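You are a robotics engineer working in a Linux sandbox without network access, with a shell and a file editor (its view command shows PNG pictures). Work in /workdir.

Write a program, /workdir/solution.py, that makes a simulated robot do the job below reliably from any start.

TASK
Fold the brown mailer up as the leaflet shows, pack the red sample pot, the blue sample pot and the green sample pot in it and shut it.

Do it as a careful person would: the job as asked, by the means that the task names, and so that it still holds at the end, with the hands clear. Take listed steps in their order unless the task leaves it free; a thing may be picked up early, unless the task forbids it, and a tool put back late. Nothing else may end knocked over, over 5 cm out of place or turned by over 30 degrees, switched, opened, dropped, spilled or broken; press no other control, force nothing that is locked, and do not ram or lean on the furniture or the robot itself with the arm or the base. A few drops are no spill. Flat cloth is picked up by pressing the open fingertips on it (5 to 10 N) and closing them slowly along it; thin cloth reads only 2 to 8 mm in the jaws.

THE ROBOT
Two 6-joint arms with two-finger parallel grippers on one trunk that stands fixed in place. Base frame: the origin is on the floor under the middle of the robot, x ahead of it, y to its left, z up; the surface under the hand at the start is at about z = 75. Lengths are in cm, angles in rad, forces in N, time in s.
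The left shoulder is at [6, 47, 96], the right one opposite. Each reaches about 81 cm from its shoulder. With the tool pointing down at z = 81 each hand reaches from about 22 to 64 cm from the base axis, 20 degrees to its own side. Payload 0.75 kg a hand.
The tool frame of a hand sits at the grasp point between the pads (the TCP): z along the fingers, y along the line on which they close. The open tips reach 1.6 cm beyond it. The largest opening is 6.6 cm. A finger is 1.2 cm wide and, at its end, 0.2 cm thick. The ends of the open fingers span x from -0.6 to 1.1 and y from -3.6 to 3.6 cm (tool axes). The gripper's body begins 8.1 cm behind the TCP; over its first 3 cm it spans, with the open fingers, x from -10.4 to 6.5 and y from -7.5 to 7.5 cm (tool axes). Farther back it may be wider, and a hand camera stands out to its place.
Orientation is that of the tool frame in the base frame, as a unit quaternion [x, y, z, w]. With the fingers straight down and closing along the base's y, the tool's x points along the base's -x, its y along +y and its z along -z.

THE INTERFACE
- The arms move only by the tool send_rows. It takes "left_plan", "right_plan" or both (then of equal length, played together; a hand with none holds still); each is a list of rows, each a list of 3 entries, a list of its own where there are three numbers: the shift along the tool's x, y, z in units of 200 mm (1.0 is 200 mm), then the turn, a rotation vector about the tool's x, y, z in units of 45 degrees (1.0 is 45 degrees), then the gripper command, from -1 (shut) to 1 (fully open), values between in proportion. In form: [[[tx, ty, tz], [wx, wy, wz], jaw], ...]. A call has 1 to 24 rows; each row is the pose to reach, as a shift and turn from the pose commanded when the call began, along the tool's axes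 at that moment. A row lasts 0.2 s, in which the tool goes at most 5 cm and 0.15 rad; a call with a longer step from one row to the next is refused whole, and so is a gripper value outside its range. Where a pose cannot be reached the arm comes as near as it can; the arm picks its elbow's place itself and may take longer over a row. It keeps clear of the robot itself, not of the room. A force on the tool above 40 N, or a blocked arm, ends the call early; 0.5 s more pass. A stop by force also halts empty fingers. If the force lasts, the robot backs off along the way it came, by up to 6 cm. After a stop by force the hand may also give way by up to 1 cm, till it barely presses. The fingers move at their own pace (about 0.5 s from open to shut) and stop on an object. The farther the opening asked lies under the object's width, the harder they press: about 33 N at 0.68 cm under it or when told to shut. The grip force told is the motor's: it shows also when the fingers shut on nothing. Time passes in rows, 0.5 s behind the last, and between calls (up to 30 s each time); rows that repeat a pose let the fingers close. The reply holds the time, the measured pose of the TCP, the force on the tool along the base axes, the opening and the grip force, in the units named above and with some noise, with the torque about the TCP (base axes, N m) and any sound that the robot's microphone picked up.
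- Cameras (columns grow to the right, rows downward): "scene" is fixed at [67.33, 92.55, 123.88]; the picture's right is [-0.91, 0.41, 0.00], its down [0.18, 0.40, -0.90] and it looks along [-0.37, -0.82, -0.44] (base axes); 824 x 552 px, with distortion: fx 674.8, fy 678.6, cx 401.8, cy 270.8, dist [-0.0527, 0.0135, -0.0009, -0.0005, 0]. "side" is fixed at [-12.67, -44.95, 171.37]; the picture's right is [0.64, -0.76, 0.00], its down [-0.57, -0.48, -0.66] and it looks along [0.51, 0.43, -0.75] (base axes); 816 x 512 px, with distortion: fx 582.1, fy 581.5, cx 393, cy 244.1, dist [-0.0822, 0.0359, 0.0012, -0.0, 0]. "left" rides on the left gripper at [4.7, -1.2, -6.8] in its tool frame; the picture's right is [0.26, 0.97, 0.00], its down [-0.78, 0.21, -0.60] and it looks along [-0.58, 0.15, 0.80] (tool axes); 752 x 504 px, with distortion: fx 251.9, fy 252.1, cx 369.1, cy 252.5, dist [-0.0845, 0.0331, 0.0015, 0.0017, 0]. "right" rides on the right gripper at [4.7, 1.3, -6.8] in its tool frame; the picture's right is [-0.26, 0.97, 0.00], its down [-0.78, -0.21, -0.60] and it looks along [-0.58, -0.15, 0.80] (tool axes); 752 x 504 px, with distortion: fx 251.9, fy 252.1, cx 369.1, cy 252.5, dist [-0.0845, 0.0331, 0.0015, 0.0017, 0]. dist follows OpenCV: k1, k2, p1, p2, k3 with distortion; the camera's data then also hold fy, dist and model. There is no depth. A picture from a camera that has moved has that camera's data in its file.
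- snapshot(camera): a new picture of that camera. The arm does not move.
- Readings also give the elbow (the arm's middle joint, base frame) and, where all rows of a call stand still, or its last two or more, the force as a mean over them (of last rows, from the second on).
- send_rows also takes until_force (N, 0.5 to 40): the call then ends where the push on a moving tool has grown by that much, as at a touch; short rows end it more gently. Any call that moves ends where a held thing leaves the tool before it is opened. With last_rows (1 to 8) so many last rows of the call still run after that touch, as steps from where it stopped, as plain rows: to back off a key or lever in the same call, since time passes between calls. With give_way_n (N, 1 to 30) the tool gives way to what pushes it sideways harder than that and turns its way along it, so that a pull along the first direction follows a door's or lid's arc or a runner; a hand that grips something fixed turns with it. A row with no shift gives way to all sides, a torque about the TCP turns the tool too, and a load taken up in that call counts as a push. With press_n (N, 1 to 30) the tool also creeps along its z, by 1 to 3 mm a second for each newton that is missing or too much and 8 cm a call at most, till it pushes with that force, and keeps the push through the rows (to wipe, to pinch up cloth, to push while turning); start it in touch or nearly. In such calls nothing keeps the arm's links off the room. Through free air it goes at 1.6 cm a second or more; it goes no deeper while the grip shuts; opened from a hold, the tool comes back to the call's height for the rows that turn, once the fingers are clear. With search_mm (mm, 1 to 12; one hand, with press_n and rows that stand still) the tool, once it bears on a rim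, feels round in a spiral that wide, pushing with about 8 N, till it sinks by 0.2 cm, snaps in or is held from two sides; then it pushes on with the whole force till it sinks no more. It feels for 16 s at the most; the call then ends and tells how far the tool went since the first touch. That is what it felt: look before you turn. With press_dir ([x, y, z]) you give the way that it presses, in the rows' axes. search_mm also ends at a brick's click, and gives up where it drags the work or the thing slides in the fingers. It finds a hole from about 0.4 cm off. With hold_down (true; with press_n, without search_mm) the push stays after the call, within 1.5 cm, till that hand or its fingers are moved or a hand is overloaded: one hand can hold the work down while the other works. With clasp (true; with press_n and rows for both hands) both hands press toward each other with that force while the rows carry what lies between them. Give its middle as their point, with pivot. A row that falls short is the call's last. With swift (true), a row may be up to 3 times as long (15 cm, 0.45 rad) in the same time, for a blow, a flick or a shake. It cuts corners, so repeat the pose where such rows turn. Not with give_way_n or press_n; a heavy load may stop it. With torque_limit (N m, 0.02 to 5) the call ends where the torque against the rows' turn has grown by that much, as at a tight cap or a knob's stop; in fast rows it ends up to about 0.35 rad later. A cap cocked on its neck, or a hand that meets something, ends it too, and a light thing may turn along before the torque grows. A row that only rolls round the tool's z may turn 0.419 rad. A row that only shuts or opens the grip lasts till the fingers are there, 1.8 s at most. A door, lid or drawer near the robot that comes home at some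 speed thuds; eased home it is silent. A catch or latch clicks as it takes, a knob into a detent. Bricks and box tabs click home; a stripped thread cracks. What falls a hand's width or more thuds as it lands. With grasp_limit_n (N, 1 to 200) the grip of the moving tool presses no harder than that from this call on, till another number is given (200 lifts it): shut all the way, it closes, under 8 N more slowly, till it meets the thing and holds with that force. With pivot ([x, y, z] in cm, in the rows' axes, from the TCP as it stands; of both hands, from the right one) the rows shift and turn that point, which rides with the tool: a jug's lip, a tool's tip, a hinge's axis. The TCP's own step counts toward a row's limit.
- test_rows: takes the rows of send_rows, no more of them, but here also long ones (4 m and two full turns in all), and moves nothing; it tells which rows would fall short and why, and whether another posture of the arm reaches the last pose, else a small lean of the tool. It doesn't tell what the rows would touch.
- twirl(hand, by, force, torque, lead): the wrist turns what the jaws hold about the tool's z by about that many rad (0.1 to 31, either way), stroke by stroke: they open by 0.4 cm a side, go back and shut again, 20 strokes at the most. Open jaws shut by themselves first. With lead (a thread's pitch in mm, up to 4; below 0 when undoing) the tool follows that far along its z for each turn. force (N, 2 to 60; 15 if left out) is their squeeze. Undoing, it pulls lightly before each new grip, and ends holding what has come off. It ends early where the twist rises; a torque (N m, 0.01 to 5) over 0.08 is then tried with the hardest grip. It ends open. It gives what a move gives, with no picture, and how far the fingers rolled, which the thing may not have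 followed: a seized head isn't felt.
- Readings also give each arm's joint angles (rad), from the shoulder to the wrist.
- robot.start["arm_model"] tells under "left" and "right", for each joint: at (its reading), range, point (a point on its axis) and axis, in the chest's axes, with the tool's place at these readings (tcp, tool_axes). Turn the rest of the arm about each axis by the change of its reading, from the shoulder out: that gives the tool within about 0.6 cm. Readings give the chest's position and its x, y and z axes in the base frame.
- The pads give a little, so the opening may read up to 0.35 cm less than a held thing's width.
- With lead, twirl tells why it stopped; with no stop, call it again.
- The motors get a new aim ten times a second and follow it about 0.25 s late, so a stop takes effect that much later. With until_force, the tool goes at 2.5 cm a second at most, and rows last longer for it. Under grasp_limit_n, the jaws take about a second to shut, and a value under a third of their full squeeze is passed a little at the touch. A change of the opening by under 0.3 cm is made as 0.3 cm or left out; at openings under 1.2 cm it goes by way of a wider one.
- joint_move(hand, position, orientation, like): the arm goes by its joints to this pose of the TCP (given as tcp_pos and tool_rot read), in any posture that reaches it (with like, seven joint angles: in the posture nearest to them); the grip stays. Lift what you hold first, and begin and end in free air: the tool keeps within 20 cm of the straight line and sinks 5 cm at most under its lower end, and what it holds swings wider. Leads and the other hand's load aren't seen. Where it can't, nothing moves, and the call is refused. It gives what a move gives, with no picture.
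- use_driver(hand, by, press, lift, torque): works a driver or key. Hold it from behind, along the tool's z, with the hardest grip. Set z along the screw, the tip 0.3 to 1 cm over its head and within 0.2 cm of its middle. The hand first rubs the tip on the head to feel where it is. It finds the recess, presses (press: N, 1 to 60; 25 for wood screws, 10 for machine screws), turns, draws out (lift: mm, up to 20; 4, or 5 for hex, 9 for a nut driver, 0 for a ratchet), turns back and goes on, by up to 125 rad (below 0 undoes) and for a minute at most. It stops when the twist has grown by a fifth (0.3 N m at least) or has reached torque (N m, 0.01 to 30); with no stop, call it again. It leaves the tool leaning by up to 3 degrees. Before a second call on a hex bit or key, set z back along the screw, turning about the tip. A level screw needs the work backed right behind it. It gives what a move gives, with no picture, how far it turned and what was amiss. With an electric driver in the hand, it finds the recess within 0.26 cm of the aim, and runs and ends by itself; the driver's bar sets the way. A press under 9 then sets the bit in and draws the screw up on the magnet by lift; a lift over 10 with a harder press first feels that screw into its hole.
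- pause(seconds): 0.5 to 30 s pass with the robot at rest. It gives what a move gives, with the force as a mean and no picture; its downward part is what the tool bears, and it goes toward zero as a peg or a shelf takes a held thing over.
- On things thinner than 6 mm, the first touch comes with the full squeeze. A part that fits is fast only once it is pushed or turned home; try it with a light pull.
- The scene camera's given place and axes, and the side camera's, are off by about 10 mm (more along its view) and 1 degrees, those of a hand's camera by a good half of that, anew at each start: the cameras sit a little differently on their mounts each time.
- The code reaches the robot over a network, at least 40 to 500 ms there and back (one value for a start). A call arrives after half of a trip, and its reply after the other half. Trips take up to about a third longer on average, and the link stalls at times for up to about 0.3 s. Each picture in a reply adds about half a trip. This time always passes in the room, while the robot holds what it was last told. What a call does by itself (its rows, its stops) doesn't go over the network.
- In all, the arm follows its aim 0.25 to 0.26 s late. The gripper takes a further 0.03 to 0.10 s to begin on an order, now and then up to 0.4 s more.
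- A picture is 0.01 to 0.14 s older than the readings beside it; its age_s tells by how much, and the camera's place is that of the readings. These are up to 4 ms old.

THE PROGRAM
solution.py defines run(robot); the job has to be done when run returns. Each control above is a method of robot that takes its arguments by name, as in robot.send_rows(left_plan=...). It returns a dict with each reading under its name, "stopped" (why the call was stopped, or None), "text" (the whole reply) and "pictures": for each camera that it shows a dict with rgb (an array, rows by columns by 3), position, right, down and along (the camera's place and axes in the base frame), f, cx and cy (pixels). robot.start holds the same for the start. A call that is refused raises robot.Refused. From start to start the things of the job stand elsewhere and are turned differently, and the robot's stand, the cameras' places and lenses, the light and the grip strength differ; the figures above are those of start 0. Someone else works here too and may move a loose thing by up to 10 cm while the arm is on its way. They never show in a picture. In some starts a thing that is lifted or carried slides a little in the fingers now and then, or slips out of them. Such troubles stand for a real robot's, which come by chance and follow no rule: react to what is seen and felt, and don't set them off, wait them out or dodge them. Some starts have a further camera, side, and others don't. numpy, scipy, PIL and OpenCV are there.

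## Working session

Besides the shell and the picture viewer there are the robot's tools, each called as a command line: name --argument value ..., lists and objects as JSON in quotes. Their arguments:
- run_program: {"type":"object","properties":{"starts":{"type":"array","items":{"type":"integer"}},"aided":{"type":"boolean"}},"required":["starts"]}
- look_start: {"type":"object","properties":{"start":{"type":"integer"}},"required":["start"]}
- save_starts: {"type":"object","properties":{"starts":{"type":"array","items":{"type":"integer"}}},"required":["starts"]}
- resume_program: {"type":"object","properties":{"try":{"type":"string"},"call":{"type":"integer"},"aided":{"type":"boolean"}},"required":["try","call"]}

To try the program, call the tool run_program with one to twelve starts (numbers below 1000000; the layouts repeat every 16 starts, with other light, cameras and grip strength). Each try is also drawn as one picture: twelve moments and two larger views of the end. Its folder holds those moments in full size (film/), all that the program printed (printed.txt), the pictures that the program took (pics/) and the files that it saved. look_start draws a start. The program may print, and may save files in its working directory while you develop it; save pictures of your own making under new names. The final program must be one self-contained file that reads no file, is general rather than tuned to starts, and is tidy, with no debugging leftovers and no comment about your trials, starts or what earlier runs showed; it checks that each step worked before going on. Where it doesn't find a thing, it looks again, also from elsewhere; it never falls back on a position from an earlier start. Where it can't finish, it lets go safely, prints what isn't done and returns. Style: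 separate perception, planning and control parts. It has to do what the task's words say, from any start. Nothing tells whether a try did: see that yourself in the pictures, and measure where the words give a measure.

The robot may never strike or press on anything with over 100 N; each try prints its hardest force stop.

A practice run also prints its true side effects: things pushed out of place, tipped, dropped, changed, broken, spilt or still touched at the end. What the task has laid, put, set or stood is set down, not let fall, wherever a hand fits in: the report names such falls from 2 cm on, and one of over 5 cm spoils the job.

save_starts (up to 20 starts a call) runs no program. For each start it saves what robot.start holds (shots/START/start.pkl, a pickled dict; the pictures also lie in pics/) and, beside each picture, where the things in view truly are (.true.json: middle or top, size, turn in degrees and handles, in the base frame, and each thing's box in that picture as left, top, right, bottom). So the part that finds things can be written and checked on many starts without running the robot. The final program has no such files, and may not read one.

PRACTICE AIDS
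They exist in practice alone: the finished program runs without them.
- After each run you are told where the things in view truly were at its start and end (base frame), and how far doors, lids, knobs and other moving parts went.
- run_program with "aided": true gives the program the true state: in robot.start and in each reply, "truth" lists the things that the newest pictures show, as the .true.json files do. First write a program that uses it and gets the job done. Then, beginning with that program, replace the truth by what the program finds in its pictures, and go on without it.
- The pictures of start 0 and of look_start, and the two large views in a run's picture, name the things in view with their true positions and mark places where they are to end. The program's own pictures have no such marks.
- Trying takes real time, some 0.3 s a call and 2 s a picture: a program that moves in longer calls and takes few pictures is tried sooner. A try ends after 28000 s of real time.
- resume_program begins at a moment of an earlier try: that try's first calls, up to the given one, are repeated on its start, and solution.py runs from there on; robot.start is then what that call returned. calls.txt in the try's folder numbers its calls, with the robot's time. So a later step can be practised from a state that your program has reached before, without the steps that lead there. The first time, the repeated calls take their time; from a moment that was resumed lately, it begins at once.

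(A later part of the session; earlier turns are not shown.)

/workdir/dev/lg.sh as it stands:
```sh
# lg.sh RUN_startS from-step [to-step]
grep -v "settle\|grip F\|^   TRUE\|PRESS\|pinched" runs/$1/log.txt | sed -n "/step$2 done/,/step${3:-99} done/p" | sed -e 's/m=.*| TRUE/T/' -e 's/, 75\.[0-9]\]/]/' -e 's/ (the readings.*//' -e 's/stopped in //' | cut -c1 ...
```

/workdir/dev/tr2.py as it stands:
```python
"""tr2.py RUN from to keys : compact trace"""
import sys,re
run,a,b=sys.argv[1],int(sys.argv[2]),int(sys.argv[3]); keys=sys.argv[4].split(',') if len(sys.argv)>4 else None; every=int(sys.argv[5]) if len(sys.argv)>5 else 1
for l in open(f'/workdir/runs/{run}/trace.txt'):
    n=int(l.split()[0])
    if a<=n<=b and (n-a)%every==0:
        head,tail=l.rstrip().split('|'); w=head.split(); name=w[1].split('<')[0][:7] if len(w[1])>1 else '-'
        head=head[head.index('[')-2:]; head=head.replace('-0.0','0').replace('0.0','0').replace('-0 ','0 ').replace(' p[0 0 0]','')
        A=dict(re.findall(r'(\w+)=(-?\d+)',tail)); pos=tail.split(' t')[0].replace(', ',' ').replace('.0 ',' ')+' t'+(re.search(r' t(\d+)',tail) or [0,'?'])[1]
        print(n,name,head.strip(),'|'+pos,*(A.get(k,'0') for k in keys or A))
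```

```bash
cd /workdir; sed -n 296,356p src/f_job.py; cat src/e_move.py
```

```text
            raise Trouble(f"the fingers missed the {ear}")
        hand.follow(swing, step=1.0, turn=0.08)
        self.link.wait(25)
        hand.follow(back[:-2], step=1.0)
        self.link.wait(3)
        hand.follow(back[-2:-1])
        hand.change(width=4, rest=3)
        hand.follow(back[-1:])

    def raise_wall(self, end):
        """Folds the front or back wall up by its left ear, while the right hand pins the blank down."""
        wall, ear = END_NAMES[end], ear_name(end, 1)
        paths = [[ear_grasp(end, 0, 50, out=4.5, width=3), ear_grasp(end, 0, 50), *wall_swing(end, 0), *wall_return(end)],
                 [ear_lift(end, angle) for angle in (0, 45, 95)]]
        towing = [lid_hold(1)] if self.mailer.angles["back"] > 60 else []
        if self.mailer.angles[wall] < 70:
            work = Work(self.right, strip_holds(), self.left, paths, towing)
            self.pin(self.slide((37, 18, 0) if end > 0 else (43, 19, -10), work))
            self.look(self.left)
            for _ in range(3):
                if self.mailer.angles[ear] + self.mailer.angles[wall] < 35:
                    self.lift_ear(end)
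            if self.mailer.angles[ear] + self.mailer.angles[wall] < 35:
                raise Trouble(f"the {ear} does not come up")
            self.swing_wall(end)
            self.right.let_up()
            self.park(self.right)
            self.look(self.left)
        if self.mailer.angles[wall] < 70:
            raise Trouble(f"the {wall} wall does not stay up")

    # ---- holding and carrying the mailer by its front wall

    def take_hold(self, hand, hold, goal):
        """Takes the front wall between the fingers, in a posture that serves at the goal too."""
        self.reach(hand, [*placed(self.mailer.place, hold), Way(goal @ hold[-1].pose, 0.0)])
        if not 0.1 < hand.grip() < 0.7:
            raise Trouble("the fingers missed the front wall")
        self.holder = hand

    def carrying(self, goal):
        """The holder's path with the mailer to a place, just clear of the table."""
        grip = inverse(self.mailer.place) @ self.holder.way.pose
        grip[:3, :3] = fingers_along(grip[:3, 2] * [0, 1, 1], grip[:3, 1] * [1, 0, 0])
        return [Way(shifted(place, 0.7 * UP) @ grip, 0.0) for place in (self.mailer.place, *self.room.slide_route(goal), goal)]

    def carry(self, goal):
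        hand = self.holder
        hand.follow(self.carrying(goal), step=1.2, turn=0.06)
        hand.settle(0.2)
        hand.shift(-0.8 * UP, step=0.3)
        hand.settle(0.35)
        self.room.mailer, self.held_at = self.mailer.placed(goal), goal
        if hand.width() < 0.1:
            self.holder = None
            raise Trouble("the mailer slipped out of the fingers")

    def move_to(self, spot, side):
        """Sets the mailer down at a spot, with the hand that holds it or else the one on this side."""
        if self.holder and self.room.margin(self.holder, self.carrying(spot), self.holder.q, None) < -0.2:
            hand = self.holder
# ======================================================================================
# Control
# ======================================================================================

class Refusal(Trouble):
    """The robot did not take an order."""


class Link:
    """The robot, with its newest readings and the number of clicks that it has heard."""
    clicks = 0

    def __init__(self, robot):
        self.robot, self.reply = robot, robot.start

    def call(self, control, **arguments):
        try:
            self.reply = getattr(self.robot, control)(**arguments)
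        except self.robot.Refused as refusal:
            raise Refusal(f"{control} was refused: {refusal}") from refusal
        self.clicks += "".join(re.findall("heard: .*", self.reply["text"])).count("click")
        return self.reply

    def wait(self, seconds):
        self.call("pause", seconds=seconds)

    def view(self, camera):
        return View(self.robot.snapshot(camera=camera)["pictures"][camera])


class Hand:
    """Leads one soft arm along true tip poses, making up for its joints' offsets, sag, friction and give."""
    STIFFNESS = np.array([43, 265, 227, 10, 37, 10.4]) * 100
    PLAY = np.array([2.5, 16, 6.5, 2.5, 3, 2.5]) * 1e-3
    TURNING = np.array([0.6, 1.0, 0.8, 0.3, 0.5, 0.3])
    SAG = np.array([0, -0.021, -0.007, 0, 0, 0])

    def __init__(self, link, name):
        self.link, self.name, self.arm = link, name, Arm(link.reply, name)
        self.offsets, self.bias, self.drift = np.zeros(6), np.zeros(6), np.zeros(6)
        self.mount = inverse(self.tip()) @ View(link.reply["pictures"][name]).camera
        self.way = Way(self.tip(), self.width())
        self.restart()

    def read(self, key):
        return self.link.reply[f"{self.name}_{key}"]

    def readings(self):
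        return np.array(self.read("joint angles"))[JOINTS]

    def joints(self):
        return self.readings() + self.offsets

    def tip(self):
        return self.arm.forward(self.joints())

    def width(self):
        return self.read("grip_width")

    def balls(self):
        return self.arm.balls(self.joints(), self.width())

    def within_limits(self, q):
        return self.arm.room(q - self.offsets)

    def posture(self, T, near):
        options = [q for q in self.arm.postures(T) if self.within_limits(q) > 0.02]
        return min(options, key=lambda q: np.abs(q - near).sum(), default=None)

    def restart(self):
        """Takes the measured pose as the commanded one, as the robot does after a stop."""
        self.q = self.loaded = self.joints()
        self.motors, self.way = self.readings(), Way(self.tip(), self.way.width)

    def calibrate(self, offsets):
        change, self.offsets = offsets - self.offsets, offsets
        self.q, self.loaded = self.q + change, self.loaded + change
        self.way = self.way._replace(pose=self.arm.forward(self.q))

    def aim(self, way):
        """Advances to a way; gives the motor angles that bring the tip there with its push."""
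        q = self.posture(way.pose, self.q)
        if q is None or np.abs(q - self.q).max() > 0.7:
            raise Trouble(f"the {self.name} arm cannot follow its path")
        T, points, axes = self.arm.chain(q)
        loaded = q + np.cross(axes, T[:3, 3] - points) @ way.push / self.STIFFNESS
        self.drift = np.clip(self.drift + (loaded - self.loaded) / 0.002, -1, 1)
        self.q, self.loaded, self.way = q, loaded, way
        return loaded - self.offsets + self.bias + self.PLAY * self.drift

    def tool(self, motors):
        return self.arm.forward(motors) @ inverse(TIP)

    def targets(self, ways):
        """Advances along the ways; gives the motor angles and the opening for each."""
        state = (self.q, self.loaded, self.way, self.drift)
        try:
            return [(self.aim(way), way.width) for way in ways]
        except Trouble:
            self.q, self.loaded, self.way, self.drift = state
            raise

    def row(self, motors, width):
        step = inverse(self.tool(self.motors)) @ self.tool(motors)
        return [(step[:3, 3] / 20).tolist(), (rot_log(step[:3, :3]) / (np.pi / 4)).tolist(),
                float(np.clip(2 * width / OPEN - 1, -1, 1))]

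    def play(self, ways, **options):
        """Goes through the ways, about one a row, and goes on where a flap springs out of the fingers."""
        rows, last = [], self.motors
        for motors, width in self.targets(ways):
            count = int(np.max(np.divide(apart(self.tool(last), self.tool(motors)), (4.0, 0.12)))) + 1
            rows += [(last + (motors - last) * (i + 1) / count, width) for i in range(count)]
            last = motors
        while rows:
            call = rows[:24]
            reply = self.link.call("send_rows", **{f"{self.name}_plan": [self.row(*row) for row in call]}, **options)
            if sprung := re.search(r"row (\d+).*left the tool", reply["stopped"] or ""):
                self.motors, rows = self.readings(), rows[int(sprung[1]):] or rows[-1:]
            elif reply["stopped"] or "now the measured one" in reply["text"]:
                self.way = self.way._replace(width=call[-1][1])
                self.restart()
                raise Trouble(f"a move was stopped: {reply['stopped']}")
            elif short := re.search(r"out of reach.*?row (\d+)", reply["text"]):
                reached = [(self.motors, self.width()), *call][int(short[1]) - 1:][:2]
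                self.way = self.way._replace(width=reached[1][1])
                self.restart()
                self.motors = (reached[0][0] + reached[1][0]) / 2
                raise Trouble(f"the {self.name} arm fell short of its path")
            else:
                self.motors, rows = call[-1][0], rows[24:]

    def follow(self, ways, step=1.5, turn=0.09, rest=1):
        self.play(subdivide(self.way, ways, step, turn) + ways[-1:] * rest)

    def rub(self, ways, force):
        """Goes through the ways while the robot keeps the fingertips pressed down with this force."""
        self.play(ways, press_n=force, press_dir=(self.way.pose[:3, :3].T @ -UP).tolist())

    def stiffness(self):
        """The stiffness (N/cm) of the tip against card, which gives a little too."""
        T, points, axes = self.arm.chain(self.q)
        levers = np.cross(axes, T[:3, 3] - points)
        return np.linalg.inv(levers.T @ (levers / self.STIFFNESS[:, None]) + 0.15 * np.eye(3))

    def insist(self, ways, holder, limit):
        """Goes through the ways one by one, adding up to limit to their push where the work holds the tip back.

        The ways move along with the hand that holds the work, as far as that gives way."""
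        start, extra = holder.tip(), np.zeros(3)
        for way in ways:
            give = difference(holder.tip(), start) * [1, 1, 0, 0, 0, 1]
            way, = placed(nudged(start, give) @ inverse(start), [way])
            self.follow([way._replace(push=way.push + extra)], step=0.4, rest=0)
            extra = extra + 0.75 * self.stiffness() @ self.error()
            extra *= limit / max(np.linalg.norm(extra), limit)

    def change(self, rest=1, **changes):
        self.follow([self.way._replace(**changes)], rest=rest)

    def shift(self, shift, step=1.5, **changes):
        self.follow([self.way._replace(pose=shifted(self.way.pose, shift), **changes)], step)

    def draw_back(self, distance):
        """Draws the fingers straight back by this distance, or as far as the arm can."""
        q, reached = self.q, np.zeros(3)
        for shift in np.outer(np.linspace(0, -distance, 9), self.way.pose[:3, 2]):
            following = self.posture(shifted(self.way.pose, shift), q)
            if following is None or np.abs(following - q).max() > 0.45:
                break
            q, reached = following, shift
        self.shift(reached)

    def jump(self, q):
        """Goes to a posture by the joints; where the robot finds no way, by rows along the joints' line."""
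        drift = np.sign(q - self.q)
        motors = np.clip(q - self.offsets + self.SAG + self.PLAY * drift, *(self.arm.limits + [0.02, -0.02]).T)
        T = self.tool(motors)
        try:
            self.link.call("joint_move", hand=self.name, position=T[:3, 3].tolist(),
                           orientation=Rotation.from_matrix(T[:3, :3]).as_quat().tolist(),
                           like=np.insert(motors, 2, 0.0).tolist())
            self.q, self.loaded, self.motors, self.way = q, q, motors, Way(self.arm.forward(q), self.way.width)
            self.bias, self.drift = self.SAG.copy(), drift
        except Refusal:
            line = np.linspace(self.q, q, int(np.abs(q - self.q).max() / 0.08) + 2)[1:]
            self.bias = self.SAG.copy()
            self.play([Way(self.arm.forward(p), self.way.width) for p in (*line, q, q)])
        if self.link.reply["stopped"] or np.abs(self.joints() - q).max() > 0.15:
            self.restart()
            raise Trouble(f"the {self.name} arm did not get to its posture")

    def error(self):
        return self.way.pose[:3, 3] - self.tip()[:3, 3]

    def trim(self):
        """Learns, in free air, how far the joints rest from their aims."""
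        self.bias = self.bias + self.q - self.joints()

    def settle(self, tolerance=0.15):
        """Brings the tip onto its aim, in free air, by the joints that count most in its error."""
        if np.linalg.norm(self.error()) > tolerance:
            self.link.wait(0.5)
        for _ in range(3):
            if np.linalg.norm(self.error()) < tolerance:
                break
            T, points, axes = self.arm.chain(self.q)
            levers = np.linalg.norm(np.cross(axes, T[:3, 3] - points), axis=1) + 3
            miss = self.q - self.joints()
            miss *= np.abs(miss) * levers > tolerance / 2
            self.drift = np.where(miss, self.TURNING * np.sign(miss), self.drift)
            self.bias = self.bias + 0.85 * miss
            self.change(rest=3)

    def felt(self):
        """The force that the tip gives, from how far the joints are held off their motors."""
        T, points, axes = self.arm.chain(self.joints())
        torques = self.STIFFNESS * (self.motors - self.readings() - self.PLAY * self.drift - self.bias)
        trust = 1 / (0.7 * self.STIFFNESS * self.PLAY + 4)
        return np.linalg.lstsq(np.cross(axes, T[:3, 3] - points) * trust[:, None], torques * trust, rcond=None)[0]

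    def touch_down(self, drop, force):
        """Sinks by about drop till the tips meet something, then presses with this force."""
        self.trim()
        self.shift(-UP * (drop + 0.2), step=0.3)
        for _ in range(5):
            if self.error()[2] < -0.25 or self.error()[2] < -0.1 and self.read("contact_force")[2] > 16:
                return self.shift(-UP * self.error()[2], push=-UP * force)
            self.shift(-UP * 0.3)
        raise Trouble(f"the {self.name} hand found nothing to press on")

    def let_up(self):
        """Takes pressing fingertips off without dragging the work."""
        self.follow([Way(self.tip(), self.way.width, self.way.push)])
        self.change(push=np.zeros(3))
        self.shift(5 * UP)

    def grip(self):
        """Shuts the fingers; gives the thickness between them."""
        self.change(width=0.0, rest=4)
        return self.width()

    def squeeze(self, force, width=0.0):
        """Moves the fingers to this opening, and from now on presses them together no harder than this."""
        self.play([self.way._replace(width=width)] * 6, grasp_limit_n=force)
```

```bash
cd /workdir; python3 dev/tr2.py 075_start66 600 626 front,back,lfe,lbe,lo,lt,li; sh dev/lg.sh 075_start66 9 10
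```

```text
600 insist l [0.7 8.0 4.0] e[-0.1 -0.2 0] p[0 1 -2] w4.05 F0 f[2 -4 6] | [37.2 16.1] 1.0 t0 90 90 92 92 89 98 38
601 insist l [0.8 8.2 3.4] e[-0.2 -0.1 -0.1] p[0 1 -1] w3.16 F1 f[1 -4 5] | [37.2 16.1] 1.0 t0 90 90 91 91 89 98 52
603 roll_st l [0.8 8.4 3.2] e[-0.2 -0.4 0] p[0 1 -1] w3.16 F1 f[1 -2 4] | [37.2 16.1] 1.0 t0 90 90 90 90 89 98 56
604 insist l [0.9 8.4 3.0] e[-0.3 0.1 -0.2] w1.89 F25 f[1 0 1] | [37.3 16.1] 1.0 t0 90 90 90 90 89 90 74
605 insist l [0.9 8.4 3.0] e[-0.3 0.1 -0.2] w1.89 F24 f[1 1 5] | [37.3 16.1] 1.0 t0 90 90 90 90 89 89 75
606 insist l [1.0 8.5 3.0] e[-0.2 0.4 -0.5] p[0 0 -0] w1.65 F26 f[1 -3 9] | [37.3 16.1] 1.0 t0 90 90 90 90 89 81 86
608 roll_st l [1.4 8.5 3.5] e[-0.5 0 -0.4] p[0 0 2] w0.84 F30 f[0 5 -8] | [37.6 15.9] -1.0 t1 90 90 90 90 90 71 109
609 squeeze l [1.5 8.6 3.5] e[-0.5 -0.1 -0.4] p[0 0 2] w0.89 F11 f[0 4 -7] | [37.7 15.9] -1.0 t1 90 90 90 90 90 71 109
610 roll_st l [1.2 8.8 3.2] e[0.3 -0.2 0.2] p[0 0 -8] w0.89 F10 f[1 0 3] | [37.5 15.9] 0.0 t0 90 90 90 90 90 71 109
611 roll_st l [0.9 8.8 3.1] e[0.2 -0.1 0.2] p[0 0 -12] w0.92 F11 f[5 0 9] | [37.4 16.0] 1.0 t0 90 90 90 90 90 77 103
612 roll_st l [0.7 9.0 2.9] e[0.3 -0.1 0.1] p[0 0 -16] w0.92 F12 f[6 -2 11] | [37.2 16.1] 2.0 t0 90 90 90 90 90 80 100
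613 roll_st l [0.6 9.0 3.0] e[0 0 -0.1] p[0 0 -3] w0.92 F11 f[-1 3 -7] | [37.2 16.1] 2.0 t0 90 90 90 90 90 80 100
614 squeeze l [0.7 8.9 3.0] e[0 0.1 -0.1] p[0 0 -3] w3.02 F0 f[-1 2 0] | [37.3 16.1] 1.0 t0 90 90 90 90 90 81 99
615 let_go l [0.9 8.6 3.6] e[-0.3 0.3 -0.6] w3.02 F0 f[0 2 -4] | [37.3 16.1] 1.0 t0 90 90 90 90 90 81 99
616 let_go l [1.0 8.6 3.7] e[-0.3 0.3 -0.6] w6.32 F0 f[0 0 0] | [37.3 16.1] 1.0 t0 90 90 90 90 90 81 99
617 draw_ba l [-1.0 8.7 9.3] e[-0.2 0.2 -0.6] w6.32 F0 f[4 -4 -2] | [37.3 16.1] 1.0 t0 90 90 90 90 90 81 99
618 travel l [-1.1 8.7 9.3] e[-0.2 0.2 -0.5] w6.59 F0 f[-2 1 -0] | [37.3 16.1] 1.0 t0 90 90 90 90 90 81 99
620 view_fr l [-4.0 11.6 26.5] e[0.2 -0.1 -0.4] w6.59 F0 f[0 -1 -4] | [37.3 16.1] 1.0 t0 90 90 90 90 90 81 99
623 reach l [0.5 7.7 6.3] e[0.1 -0.1 0.2] w6.59 F0 f[-5 3 2] | [37.2 16.1] 1.0 t0 90 90 90 90 90 81 99
624 settle l [0.5 7.7 6.3] e[0.1 -0.1 0.2] w6.59 F0 f[-4 3 3] | [37.2 16.1] 1.0 t0 90 90 90 90 90 81 99
625 settle l [0.8 7.7 6.7] e[-0.2 -0.1 -0.2] w6.59 F0 f[0 0 -5] | [37.2 16.1] 1.0 t0 90 90 90 90 90 81 99
626 settle l [0.7 7.5 6.5] e[-0.1 0.1 0] w6.59 F0 f[-3 2 2] | [37.2 16.1] 1.0 t0 90 90 90 90 90 81 99
== step9 done: call 694 t=1141 cpu=6
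  place [37.   21.56 -2.  ]
  [712] look#31 T [36.3, 20.4] -2.0 tilt0 front=90 back=90 lbe=90 lfe=90 lo=90 lt=82 li=98 rbe=90 rfe=90 ro=90 rt=82 ri=98
  [752] fit#32 T [36.3, 20.4] -2.0 tilt0 front=90 back=90 lbe=90 lfe=90 lo=90 lt=82 li=98 rbe=90 rfe=90 ro=90 rt=82 ri=98
== step10 done: call 760 t=1239 cpu=4
```

```bash
cd /workdir; cat src/b_model.py; cat src/c_see.py
```

```text
# ======================================================================================
# Models: the mailer and the robot
# ======================================================================================
# The mailer's frame lies under the middle of its base: u toward the lid, v to the left.
# A side is +1 (left) or -1 (right); an end is +1 (back, with the lid) or -1 (front).

CARD = 0.3
HALF_DEPTH, HALF_WIDTH, WALL = 5.9, 9.0, 6.3
STRIP_HINGE, STRIP_TOP, INNER_WALL = 9.3, 0.7, 6.1
EAR, LID, TUCK, WING, WING_HINGE = 5.3, 11.45, 5.55, 5.25, 8.25
POT_RADIUS, POT_HEIGHT, BOARD = 1.9, 3.4, 0.5
TAPS_HEIGHT = TABLE + 20
LABEL = [(14, -6), (22, -6), (22, 6), (14, 6)]
SIDE_NAMES, END_NAMES = {1: "left", -1: "right"}, {1: "back", -1: "front"}

Panel = namedtuple("Panel", "parent hinge axis corners rim along fill")


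def ear_name(end, side):
    return f"{SIDE_NAMES[side]} {END_NAMES[end]} ear"


def part_name(side, part):
    return f"{SIDE_NAMES[side]} {part}"


def make_panel(parent, hinge, outward, corners):
    corners = np.array(corners, float)
    rim, along = [], []
    for a, b in zip(corners, np.roll(corners, -1, 0)):
        count = max(1, round(np.linalg.norm(b - a) / 0.5))
        for i in range(count):
            rim += [[*(a + (b - a) * (i + 0.5) / count), z] for z in (-CARD / 2, CARD / 2)]
            along += [[*unit(b - a), 0]] * 2
    return Panel(parent, np.array([*hinge, 0.0]), np.array([outward[1], -outward[0], 0.0]), corners,
                 np.array(rim), np.array(along), at_height(polygon_grid(corners, 0.9), 0))


def make_panels():
    """The blank as it lies flat; each panel hangs on its parent by a crease."""
    def rectangle(u0, u1, v0, v1):
        return [(u0, v0), (u1, v0), (u1, v1), (u0, v1)]
    ear = [(6.3, 9.0), (11.9, 9.0), (11.9, 11.5), (10.3, 14.3), (6.3, 14.3)]
    wing = [(12.6, 8.25), (22.9, 8.25), (21.2, 13.5), (17.6, 13.55), (16.0, 12.65), (14.6, 11.6), (13.4, 10.1)]
    tuck = [(23.65, -7.7), (27.6, -7.7), (28.7, -7.2), (29.2, -6.2),
            (29.2, 6.2), (28.7, 7.2), (27.6, 7.7), (23.65, 7.7)]
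    panels = {"base": make_panel(None, (0, 0), (1, 0), rectangle(-5.9, 5.9, -9.3, 9.3)),
              "front": make_panel("base", (-5.9, 0), (-1, 0), rectangle(-12.2, -5.9, -9, 9)),
              "back": make_panel("base", (5.9, 0), (1, 0), rectangle(5.9, 12.2, -9, 9)),
              "lid": make_panel("back", (12.2, 0), (1, 0), rectangle(12.2, 23.65, -8.25, 8.25)),
              "tuck": make_panel("lid", (23.65, 0), (1, 0), tuck)}
    for side in SIDE_NAMES:
        outer, top, inner = (part_name(side, part) for part in ("outer", "top", "inner"))
        parts = [(ear_name(end, side), END_NAMES[end], 9.0, np.multiply(ear, (end, 1))) for end in END_NAMES]
        parts += [(part_name(side, "wing"), "lid", 8.25, wing),
                  (outer, "base", 9.3, rectangle(-6.05, 6.05, 9.3, 15.6)),
                  (top, outer, 15.6, rectangle(-5.45, 5.45, 15.6, 16.3)),
                  (inner, top, 16.3, rectangle(-5.45, 5.45, 16.3, 22.4))]
        for name, parent, hinge, corners in parts:
            panels[name] = make_panel(parent, (0, hinge * side), (0, side), np.multiply(corners, (1, side)))
    return panels


PANELS = make_panels()


def carried_by(hinge, name):
    """Whether a panel moves with a crease."""
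    return name is not None and (name == hinge or carried_by(hinge, PANELS[name].parent))


def crease_range(name):
    if name in END_NAMES.values() or name.endswith("outer"):
        return -3, 100
    return (-3, 110) if name.endswith(("top", "inner")) else (-30, 130)


class Mailer:
    """Where the mailer stands and how far each crease is folded."""

    def __init__(self, place, angles=None):
        self.place = place
        self.angles = {name: 0.0 for name in PANELS} | (angles or {})
        self.frames = {"base": place @ pose(np.eye(3), UP * CARD / 2)}
        for name, panel in PANELS.items():
            if panel.parent:
                self.frames[name] = self.frames[panel.parent] @ turn_about(panel.hinge, panel.axis, self.angles[name])

    def placed(self, place):
        return Mailer(place, self.angles)

    def folded(self, angles):
        return Mailer(self.place, self.angles | angles)

    def carrying(self, name, angles):
        """The place at which a mailer with other angles has this panel where it is now."""
        return self.frames[name] @ inverse(self.folded(angles).frames[name]) @ self.place

    def points(self, names=PANELS, rims=True):
        """Points all over the named panels."""
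        return np.vstack([apply(self.frames[name], np.vstack([PANELS[name].fill, PANELS[name].rim[::2]]) if rims
                                else PANELS[name].fill) for name in names])

    def point(self, *local):
        return apply(self.place, local)

    def direction(self, *local):
        return self.place[:3, :3] @ local

    def strip(self, side):
        """How far the outer and the inner wall on this side have turned from flat."""
        outer, top, inner = (self.angles[part_name(side, part)] for part in ("outer", "top", "inner"))
        return outer, outer + top + inner

    def rolled(self, side):
        outer, inner = self.strip(side)
        return outer > 82 and inner > 255


def crease_moment(angle, length):
    """The moment (N cm) that a crease of this length takes to fold it so far."""
    return 2.2 * length * np.radians(min(angle, 0.4 * angle + 7.2))


def strip_shape(side, outer, inner):
    """The creases of a side strip whose outer and inner walls have turned by these angles from flat."""
    top = np.interp(inner - outer, [0, 32, 60, 120, 180], [0, 30, 50, 72, 90])
    return {part_name(side, "outer"): outer, part_name(side, "top"): top, part_name(side, "inner"): inner - outer - top}


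def tray_shape():
    """The creases once the four walls stand and are locked."""
    shape = {"front": 90, "back": 90, "lid": 0}
    for side in SIDE_NAMES:
        shape |= strip_shape(side, 90, 270) | {ear_name(end, side): 90 for end in END_NAMES}
    return shape


def lying_flat(angles):
    """The creases of the strips that only the table has bent."""
    return {name: 0 for side in SIDE_NAMES if angles[part_name(side, "outer")] < 15 for name in strip_shape(side, 0, 0)}


# Poses of a hand are those of its tip frame: the tool's axes, midway between the fingertips.
TIP = pose(np.eye(3), [0.44, 0.0, 1.6])
OPEN = 6.6
JOINTS = [0, 1, 3, 4, 5, 6]
BENT_ELBOW, BENT_WRIST = 0.75, 0.3
PLATFORM_FRONT, PLATFORM_TOP = 18.0, 83.3


class Arm:
    """Kinematics of one arm, from its joint angles to its tip frame."""
    UPPER, FORE, HAND = np.array([5.955, 0, 30.0]), 30.0, 19.97
    TIGHTEST_ELBOW = 2.72

    def __init__(self, start, name):
        model = start["arm_model"][name]
        self.shoulder = np.array(model["point"][1]) + np.round(start["chest position"], 1)
        self.sense = model["axis"][0][2]
        self.limits = np.array(model["range"])[JOINTS]
        self.limits[2, 1] = min(self.limits[2, 1], self.TIGHTEST_ELBOW)

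    def chain(self, q):
        """The tip frame, and a point on each joint's axis and that axis."""
        R0 = rot_z(self.sense * q[0])
        R1 = R0 @ rot_y(q[1])
        R2 = R1 @ rot_y(q[2])
        R3 = R2 @ rot_z(self.sense * q[3])
        R4 = R3 @ rot_y(q[4])
        R5 = R4 @ rot_z(self.sense * q[5])
        elbow = self.shoulder + R1 @ self.UPPER
        wrist = elbow + R2[:, 2] * self.FORE
        axes = [self.sense * UP, R0[:, 1], R1[:, 1], self.sense * R2[:, 2], R3[:, 1], self.sense * R4[:, 2]]
        return (pose(R5, wrist + R5[:, 2] * self.HAND) @ TIP,
                np.array([self.shoulder, self.shoulder, elbow, wrist, wrist, wrist]), np.array(axes))

    def forward(self, q):
        return self.chain(q)[0]

    def room(self, q):
        """How far the joints are from their nearest limit."""
        return np.minimum(q - self.limits[:, 0], self.limits[:, 1] - q).min()

    def postures(self, T):
        """The elbow-up joint angles that give this tip frame."""
        reach = apply(T, -TIP[:3, 3] - UP * self.HAND) - self.shoulder
        upper, crook = np.linalg.norm(self.UPPER), np.arctan2(self.UPPER[0], self.UPPER[2])
        cosine = (reach @ reach - upper ** 2 - self.FORE ** 2) / (2 * upper * self.FORE)
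        if abs(cosine) >= 1:
            return []
        yaw, bend = np.arctan2(reach[1], reach[0]), np.arccos(cosine)
        lift = (np.arctan2(np.hypot(*reach[:2]), reach[2]) - crook
                - np.arctan2(self.FORE * np.sin(bend), upper + self.FORE * cosine))
        W = (rot_z(yaw) @ rot_y(lift + bend + crook)).T @ T[:3, :3]
        return [np.array([self.sense * yaw, lift, bend + crook, self.sense * np.arctan2(k * W[1, 2], k * W[0, 2]),
                          k * np.arccos(np.clip(W[2, 2], -1, 1)), self.sense * np.arctan2(k * W[2, 1], -k * W[2, 0])])
                for k in (1, -1)]

    def balls(self, q, width):
        """Spheres (x, y, z, radius) that cover the gripper and the arm's links."""
        T, points, _ = self.chain(q)
        links = np.vstack([np.linspace(points[3], points[2], 9)[1:], np.linspace(points[2], points[1], 7)[1:-1]])
        return np.vstack([gripper_balls(T, width), at_height(links, 3.2)])

    def extent(self, q):
        """How far ahead, and how far from the robot's axis, the gripper reaches."""
        x, y, _ = apply(self.forward(q), GRIPPER[:, :3]).T
        return np.array([(x + GRIPPER[:, 3]).max(), (np.hypot(x, y) + GRIPPER[:, 3]).max()])


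def make_gripper():
    """Spheres in the tip frame: x, y, z, radius, and the finger they ride on (0 for the body)."""
    balls = []
    for finger in (1, -1):
        for back in (0.4, 1.2, 2.2, 3.4, 4.8, 6.3, 7.8):
            half = 0.1 + min(back, 6.8) * 0.17
            spread = 0.6 + min(back, 6.8) * 0.35 - half
            for x in [0] if back < 1 else [-spread, spread] if back < 3 else [-spread, 0, spread]:
                balls.append([x - 0.06 * back, finger * half, -back, max(half, 0.35), finger])
    balls += [[x, y, -11.2, 1.7, 0] for x in (-2.0, 1.2) for y in np.linspace(-6, 6, 7)]
    balls += [[4.2, y, z, 2.1, 0] for y in (-1.2, 1.2) for z in (-9.8, -11.6)]
    balls += [[-8.4, y, z, 2.5, 0] for y in (-1, 1) for z in (-14.4, -16.1)] + [[-4.9, 0, -14.6, 2, 0]]
    return np.array(balls + [[-0.44, 0, z, 3.6, 0] for z in (-14.6, -18.1, -21.6)])


GRIPPER = make_gripper()
FINGER_BALLS = np.count_nonzero(GRIPPER[:, 4])


def gripper_balls(T, width):
    return np.c_[apply(T, GRIPPER[:, :3] + np.outer(GRIPPER[:, 4], [0, width / 2, 0])), GRIPPER[:, 3]]


def out_of_sight(eye, points, balls):
    """Which points the robot's platform or the spheres hide from the eye."""
    rays, to_balls = points - eye, balls[:, :3] - eye
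    lengths = np.linalg.norm(rays, axis=1, keepdims=True)
    along = rays / lengths @ to_balls.T
    behind_balls = ((to_balls ** 2).sum(1) - along ** 2 < balls[:, 3] ** 2) & (along > 0) & (along < lengths)
    at_top = eye[0] + rays[:, 0] * np.clip((PLATFORM_TOP - eye[2]) / (rays[:, 2] + 1e-9), 0, 1)
    return behind_balls.any(1) | (np.minimum(at_top, points[:, 0]) < PLATFORM_FRONT + 1) & (points[:, 2] < PLATFORM_TOP)
# ======================================================================================
# Perception
# ======================================================================================

def sample(image, pixels):
    flat = pixels.reshape(-1, 2).astype(np.float32)
    padded = np.zeros((-(-len(flat) // 1024) * 1024 or 1024, 2), np.float32)
    padded[:len(flat)] = flat
    values = cv2.remap(np.asarray(image, np.float32), padded.reshape(-1, 1024, 2), None, cv2.INTER_LINEAR)
    return values.reshape(len(padded), *image.shape[2:])[:len(flat)].reshape(*pixels.shape[:-1], *image.shape[2:])


class View:
    """An undistorted, white-balanced picture with its camera's pose."""

    def __init__(self, picture):
        self.focal = np.array([picture["f"], picture.get("fy", picture["f"])])
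        self.centre = np.array([picture["cx"], picture["cy"]])
        U, _, V = np.linalg.svd(np.c_[picture["right"], picture["down"], picture["along"]])
        self.camera = pose(U @ V, picture["position"])
        K = np.array([[self.focal[0], 0, self.centre[0]], [0, self.focal[1], self.centre[1]], [0, 0, 1]])
        lens = np.array(picture.get("dist", np.zeros(5)), float)
        rgb = cv2.undistort(np.ascontiguousarray(picture["rgb"]), K, lens)
        self.shape = rgb.shape[:2]
        seen = cv2.undistort(np.full(self.shape, 255, np.uint8), K, lens)
        self.valid = cv2.erode(seen, np.ones((3, 3), np.uint8), borderValue=0) > 250
        smooth = cv2.GaussianBlur(rgb.astype(np.float32), (0, 0), 0.8)
        light = smooth.mean(2)
        tint = smooth / (light[..., None] + 1)
        cast, dark = tint[..., 0] - tint[..., 2], self.valid & (light <= np.percentile(light[self.valid], 20))
        grey = (light > np.percentile(light, 40)) & (light < 245) & self.valid & (np.abs(cast - np.median(cast[dark])) < 0.2)
        grey = grey if grey.sum() > 2000 else dark
        self.rgb = smooth / np.median(tint[grey], 0)
        red, green, blue = self.rgb.transpose(2, 0, 1)
        self.light = self.rgb.mean(2)
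        self.slope = np.stack(np.gradient(np.log(self.light + 10))[::-1], -1)
        self.amber = red - blue
        self.warmth = self.amber / (red + blue + 12)
        hue = (red - green) / np.maximum(self.amber, 1)
        self.card = (self.warmth > 0.085) & (hue > 0.2) & (hue < 0.8) & self.valid
        self.white = 1.25 * np.median(self.light[self.card]) if self.card.sum() > 3000 else np.median(self.light[grey])
        self.bare = (self.warmth < 0.05) & (self.light > 0.45 * self.white) & self.valid

    def hide(self, balls):
        """Where the robot is in the way, the picture tells nothing of what lies behind."""
        pixels = np.stack(np.meshgrid(*(np.arange(2, size, 4) for size in self.shape[::-1])), -1)
        points = self.on_plane(pixels.reshape(-1, 2), TABLE)
        hidden = out_of_sight(self.camera[:3, 3], points, balls) & (apply(inverse(self.camera), points)[:, 2] > 0)
        hidden = cv2.dilate(hidden.reshape(pixels.shape[:2]).astype(np.uint8), np.ones((3, 3), np.uint8))
        self.bare &= cv2.resize(hidden, self.shape[::-1], interpolation=cv2.INTER_NEAREST) == 0
        return self

    def project(self, points, camera=None):
        local = apply(inverse(self.camera if camera is None else camera), points)
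        return local[..., :2] / np.maximum(local[..., 2:], 1e-3) * self.focal + self.centre

    def on_plane(self, pixels, z):
        pixels = np.asarray(pixels, float)
        rays = np.concatenate([(pixels - self.centre) / self.focal, np.ones_like(pixels[..., :1])], -1)
        rays = rays @ self.camera[:3, :3].T
        return self.camera[:3, 3] + rays * (z - self.camera[2, 3]) / rays[..., 2:]

    def pixel_rate(self, points, normals, camera):
        """How fast the pixels move along their normals as the points move."""
        local = apply(inverse(camera), points)
< truncated lines 308-428 >
...np.flatnonzero(keep), points[keep], pixels[keep], normals[keep]


def card_edges(view, pixels, normals, reach):
    """How far along each normal the brown ends against a bare background, and whether it does."""
    offsets, line = profiles(pixels, normals, reach)
    amber, card, warmth, light, valid = (sample(image, line) for image in
                                         (view.amber, view.card, view.warmth, view.light, view.valid))
    drop = (amber[:, 2:-4] - amber[:, 4:-2]) / np.maximum(amber[:, :-6], 4)
    good = ((card[:, :-6] > 0.5) & (warmth[:, 6:] < 0.5 * warmth[:, :-6]) & (valid[:, 6:] > 0.99)
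            & (light[:, 6:] > 0.33 * view.white) & (drop > 0.2))
    best = np.argmax(np.where(good, np.minimum(drop, 0.6) - 0.25 * np.abs(offsets[3:-3]) / reach, -9), 1)
    return step_position(-amber, offsets, best), good.any(1)


STANDING = sigmas_of([5, 5, 0.02], [0.1, 0.1, 15])
HELD = sigmas_of([1, 1, 0.5], 3)
FIXED = sigmas_of(0.001, 0.001)
KNOWN_CAMERA, LOOSE_CAMERA = sigmas_of(0.08, 0.3), sigmas_of(3, 10)
Fit = namedtuple("Fit", "mailer cameras match edges spread")


def fit_mailer(views, guess, hinges=None, freedom=STANDING, camera_slack=KNOWN_CAMERA,
               reaches=(25, 20, 12, 8, 5, 3, 3)):
    """Fits the model's outline to the pictures; hinges maps the free creases to how unsure they are."""
    hinges = hinges or {}
    mailer, cameras, own = guess, [view.camera for view in views], 6 + len(hinges)
    sigmas = np.r_[freedom, list(hinges.values()), np.tile(camera_slack, len(views))]
    for reach in reaches:
        jacobians, errors, hits = [], [], 0
        for i, (view, camera) in enumerate(zip(views, cameras)):
            index, points, pixels, normals = outline(view, mailer, camera)
            error, found = card_edges(view, pixels, normals, reach)
            rate = view.pixel_rate(points, normals, camera)
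            J = np.zeros((len(points), len(sigmas)))
            J[:, :6] = np.c_[rate, np.cross(points - mailer.place[:3, 3], rate)]
            for k, name in enumerate(hinges):
                frame, panel = mailer.frames[name], PANELS[name]
                swing = np.cross(frame[:3, :3] @ panel.axis, points - apply(frame, panel.hinge))
                J[:, 6 + k] = np.radians((rate * swing).sum(1)) * RIM_CARRIERS[name][index]
            J[:, own + 6 * i:own + 6 * i + 6] = -np.c_[rate, np.cross(points - camera[:3, 3], rate)]
            jacobians.append(J[found])
            errors.append(error[found])
            hits += np.sum(found & (np.abs(error) < 1.5))
        prior = np.r_[difference(mailer.place, guess.place), [mailer.angles[n] - guess.angles[n] for n in hinges],
                      np.ravel([difference(camera, view.camera) for camera, view in zip(cameras, views)])]
        step, information = robust_step(np.vstack(jacobians), np.concatenate(errors), prior, sigmas, reach)
        mailer = Mailer(nudged(mailer.place, step[:6]),
                        mailer.angles | {name: np.clip(mailer.angles[name] + step[6 + k], *crease_range(name))
                                         for k, name in enumerate(hinges)})
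        cameras = [nudged(camera, change) for camera, change in zip(cameras, step[own:].reshape(-1, 6))]
    spread = np.sqrt(np.diag(np.linalg.inv(information)))
    match = min(agreement(view, mailer, camera) for view, camera in zip(views, cameras))
    return Fit(mailer, cameras, match, hits, dict(zip(hinges, spread[6:])) | {"place": spread[:3].max()})


def agreement(view, mailer, camera):
    """The share of the model's silhouette, and of the card close round it, on which the picture agrees."""
    mask = silhouette(view, mailer, camera)
    outside = cv2.distanceTransform(1 - mask, cv2.DIST_L2, 3)
    core = cv2.erode(mask, np.ones((5, 5), np.uint8))
    label = in_front(apply(inverse(camera) @ mailer.frames["lid"], at_height(LABEL, 0)))
    if len(label) > 2 and apply(inverse(mailer.frames["lid"]), camera[:3, 3])[2] < 0:
        cv2.fillPoly(core, [np.round(view.project(label, np.eye(4))).astype(np.int32)], 0)
    core = core > 0
    right = np.sum(core & view.card)
    return right / (right + np.sum(core & view.bare) + np.sum(view.card & (outside > 2.5) & (outside < 15)) + 1)


def free_edges():
    """For each panel: points on its cut edges, the edges' directions, and points a little inside of them."""
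    outlines, edges = [np.float32(panel.corners) for panel in PANELS.values()], {}
    for name, panel in PANELS.items():
        points, along = panel.rim[::2] * [1, 1, 0], panel.along[::2]
        inward = np.cross(along, UP)
        inward *= np.sign(((panel.fill.mean(0) - points) * inward).sum(1, keepdims=True))
        free = [all(cv2.pointPolygonTest(outline, tuple(p[:2]), False) < 0 for outline in outlines)
                for p in points - 0.1 * inward]
        edges[name] = np.array([points, along, points + 0.4 * inward])[:, free]
    return edges


FREE_EDGES = free_edges()


def covered(mailer, eye, points):
    """Which points the mailer's own panels hide from the eye."""
    hidden = np.zeros(len(points), bool)
    for name, panel in PANELS.items():
        local = apply(inverse(mailer.frames[name]), np.vstack([points, eye]))
        start, rays = local[:-1], local[-1] - local[:-1]
        behind = (start[:, 2] * local[-1, 2] < 0) & (np.abs(start[:, 2]) > 0.1)
        hits = start[behind, None, :2] - (start[behind, 2] / rays[behind, 2])[:, None, None] * rays[behind, None, :2]
        sides, to_hits = np.roll(panel.corners, -1, 0) - panel.corners, hits - panel.corners
        turns = sides[:, 0] * to_hits[..., 1] - sides[:, 1] * to_hits[..., 0]
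        hidden[behind] |= (turns > 0).all(1) | (turns < 0).all(1)
    return hidden


def edge_support(view, mailer, camera, names):
    """How much of the named panels' cut edges (cm) the picture shows, less what it should show and doesn't."""
    points, along, inside = (np.vstack(parts) for parts in zip(*(
        (apply(T, edges[0]), edges[1] @ T[:3, :3].T, apply(T, edges[2]))
        for T, edges in ((mailer.frames[name], FREE_EDGES[name]) for name in names))))
    pixels, normals, size = view.normals(points, along, camera)
    line = pixels[:, None] + np.arange(-2, 3.0)[:, None] * normals[:, None]
    contrast = np.abs((sample(view.slope, line) * normals[:, None]).sum(2)) @ [0.4, 0.8, 1, 0.8, 0.4]
    card, bare = (sample(image, view.project(inside, camera)) for image in (view.card, view.bare))
    length = 0.5 * size * apply(inverse(camera), points)[:, 2] / view.focal[0]
    support = np.clip(length, 0, 0.5) * (card * (np.minimum(contrast / 0.16, 1) - 0.5) - 0.5 * bare)
    return support[~covered(mailer, camera[:3, 3], points)].sum()


def search_mailer(view, guess, span, turn, step):
    """Slides and turns the model over the table till it covers the most brown."""
    evidence = cv2.GaussianBlur(view.card.astype(np.float32) - view.bare, (0, 0), 2)
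    points = guess.points(rims=False)[::3] - guess.place[:3, 3]
    steps = np.arange(-span, span + 0.01, step)
    centres = guess.place[:3, 3] + at_height(np.stack(np.meshgrid(steps, steps), -1).reshape(-1, 2), 0)
    best = (-np.inf, None)
    for angle in np.arange(-turn, turn + 0.01, 4 * step):
        R = rot_z(np.radians(angle))
        scores = sample(evidence, view.project(centres[:, None] + points @ R.T)).mean(1)
        if scores.max() > best[0]:
            best = (scores.max(), pose(R @ guess.place[:3, :3], centres[scores.argmax()]))
    return guess.placed(best[1])


def best_shown(view, mailer, camera, shapes, names):
    """The mailer in that one of the shapes in which the named panels show best; in doubt it stays as it is."""
    if sample(view.valid, view.project(mailer.points(names), camera)).mean() < 0.6:
        return mailer

    def merit(shape):
        change = max((abs(angle - mailer.angles[name]) for name, angle in shape.items()), default=0)
        return edge_support(view, mailer.folded(shape), camera, names) - min(0.1 * change, 1.0 + 0.01 * change)
    return mailer.folded(max([{}, *shapes], key=merit))


def scan_creases(view, mailer, camera, hinges):
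    """Tries all angles of these creases in turn, which also finds panels that stand in front of other card."""
    for name in filter(hinges.__contains__, PANELS):
        side, angles = -1 if name.startswith("right") else 1, np.arange(*crease_range(name), 2.0)
        if name.endswith("outer"):
            shapes, names = [strip_shape(side, a, a + np.diff(mailer.strip(side))[0]) for a in angles], [name]
        elif name.endswith("inner"):
            outer = mailer.strip(side)[0]
            shapes, names = [strip_shape(side, outer, outer + bend) for bend in range(0, 181, 3)], [name]
        else:
            shapes, names = [{name: a} for a in angles], [part for part in PANELS if carried_by(name, part)]
        if not name.endswith("top"):
            mailer = best_shown(view, mailer, camera, shapes, names)
    return mailer


def recognise(view, guesses, hinges, freedom):
    """The best fit from any of the guesses; where none is good, it is sought farther off and with looser creases."""
    def refined(guess, hinges):
        fit = fit_mailer([view], guess, hinges, freedom)
        unsure = [name for name, doubt in hinges.items() if doubt > 10 or name not in END_NAMES.values()]
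        scanned = scan_creases(view, fit.mailer, fit.cameras[0], unsure)
        again = fit_mailer([view], scanned, dict.fromkeys(hinges, 2), freedom, reaches=(8, 5, 3, 3))
        return again if again.match > fit.match - 0.005 else fit

    def best(fits):
        return max(fits, key=lambda fit: fit.match + 0.0005 * edge_support(view, fit.mailer, fit.cameras[0], PANELS)
                   + 0.002 * (fit is fits[0]))
    fit = best([refined(guess, hinges) for guess in guesses])
    if fit.match < 0.97:
        moved = [search_mailer(view, guess, span=14, turn=40, step=1.25) for guess in guesses]
        fit = best([fit, *(refined(guess, hinges) for guess in moved)])
    if fit.match < 0.97:
        loose = {name: 8 for name in PANELS if name in ("front", "lid", "tuck") or name.endswith(("ear", "wing"))}
        fit = best([fit, refined(fit.mailer, loose | hinges)])
    return fit


def locate_camera(view, blank):
    """The pose of a hand's camera in the flat blank's frame, or None where the blank doesn't show well."""
    for span in (0, 5, 12):
        seen = search_mailer(view, blank, span, turn=2 * span, step=1.25)
        fit = fit_mailer([view], seen, freedom=FIXED, camera_slack=LOOSE_CAMERA,
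                         reaches=(40, 40, 30, 20, 12, 8, 5, 3, 3, 3))
        if fit.match > 0.96 and fit.edges > 100:
            return inverse(seen.place) @ fit.cameras[0]
    return None


def fit_offsets(arms, shots, guess):
    """The joints' zero offsets and the blank's place, from (hand, joint readings, tip pose on the blank).

    Also gives how badly each shot fits: about 1 for a good one."""
    def misfits(x):
        place, rows = on_table(*x[12:]), []
        for name, readings, tip in shots:
            i = 6 * HANDS.index(name)
            change = difference(arms[name].forward(readings + x[i:i + 6]) @ inverse(tip), place)
            rows.append(change / sigmas_of(0.1, 0.4))
        return np.array(rows)
    x = least_squares(lambda x: np.r_[misfits(x).ravel(), x[:12] / 0.05],
                      np.r_[np.zeros(12), guess[:2, 3], heading_of(guess)], loss="soft_l1").x
    return dict(zip(HANDS, x[:12].reshape(2, 6))), on_table(*x[12:]), np.sqrt((misfits(x) ** 2).mean(1))


# ---- the pots, their board and the water cooler

def top_view(view, centre, z, half, step):
    """The picture as it would look from straight above on the plane at z, and the place of each pixel."""
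    steps = np.arange(-half, half + step / 2, step)
    grid = np.stack([*np.meshgrid(centre[0] + steps, centre[1] + steps), np.full((len(steps),) * 2, z)], -1)
    return sample(view.rgb * view.valid[..., None], view.project(grid)), grid


def colourfulness(rgb, colour):
    channel = ("red", "green", "blue").index(colour)
    others = np.delete(rgb, channel, -1)
    rival = others.max(-1) if colour != "red" else others[..., 0] + 2 * np.maximum(others[..., 0] - others[..., 1], 0)
    return (rgb[..., channel] - rival) / (rgb[..., channel] + 25)


def find_pot(view, colour, near, z, half=22):
    """The middle of the lid, at height z, that has a white label in a ring of this colour; or None."""
    step = 0.1
    rgb, grid = top_view(view, near, z, half, step)
    tint = np.minimum(cv2.GaussianBlur(colourfulness(rgb, colour), (0, 0), 1), 0.3)
    ring = [np.roll(tint, np.round(np.multiply(cos_sin(a), 1.62 / step)).astype(int), (0, 1)) for a in range(0, 360, 24)]
    paleness = cv2.GaussianBlur(rgb.min(2) / (rgb.max(2) + 15), (0, 0), 0.5 / step)
    score = np.sort(ring, 0)[2:8].mean(0) * (paleness > 0.65) * (cv2.GaussianBlur(rgb.min(2), (0, 0), 5) > 0.4 * view.white)
    if score.max() < 0.08:
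        return None
    centre = grid.reshape(-1, 3)[score.argmax()]
    ways = at_height(np.transpose(cos_sin(np.arange(0, 360, 10))), 0)
    radii = np.arange(0.7, 1.9, 0.03)
    for _ in range(3):
        white = sample(view.rgb.min(2), view.project(centre + radii[None, :, None] * ways[:, None]))
        edge = radii[4:-4][np.argmax(white[:, :-8] - white[:, 8:], 1)]
        circle = least_squares(lambda x: edge - x[2] - ways[:, :2] @ x[:2], [0, 0, 1.3], loss="cauchy", f_scale=0.06).x
        centre = centre + [*circle[:2], 0]
    return centre if 1.0 < circle[2] < 1.7 else None


def find_board(view, pots):
    """The corners of the blue board under the pots, or None."""
    step = 0.25
    rgb, grid = top_view(view, np.mean(pots, 0), TABLE + BOARD, 24, step)
    blue = cv2.morphologyEx((colourfulness(rgb, "blue") > 0.11).astype(np.uint8), cv2.MORPH_OPEN, np.ones((3, 3)))
    count, labels = cv2.connectedComponents(cv2.morphologyEx(blue, cv2.MORPH_CLOSE, np.ones((9, 9))))
    close = np.min([np.linalg.norm(grid[..., :2] - pot[:2], axis=2) for pot in pots], 0) < 4.5
    votes = np.bincount(labels[close], minlength=count)[1:]
    if not votes.any():
        return None
    centre, size, angle = cv2.minAreaRect(grid[labels == 1 + votes.argmax()][:, :2].astype(np.float32))
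    return cv2.boxPoints((centre, np.add(size, 1.0), angle)) if 7 < min(size) < 14 and 19 < max(size) < 30 else None


def find_cooler(view):
    """The frame of a water cooler near by, midway between its red and blue taps with x into it; or None."""
    rgb, grid = top_view(view, (55, 48), TAPS_HEIGHT, 25, 0.25)
    taps = []
    for colour in ("red", "blue"):
        tint = cv2.GaussianBlur(np.float32(colourfulness(rgb, colour) > 0.15), (0, 0), 6)
        if tint.max() < 0.25:
            return None
        taps.append(grid.reshape(-1, 3)[tint.argmax()])
    across = taps[0] - taps[1]
    return pose(rot_z(np.arctan2(-across[0], across[1])), np.mean(taps, 0)) if 8 < np.linalg.norm(across) < 12 else None
```

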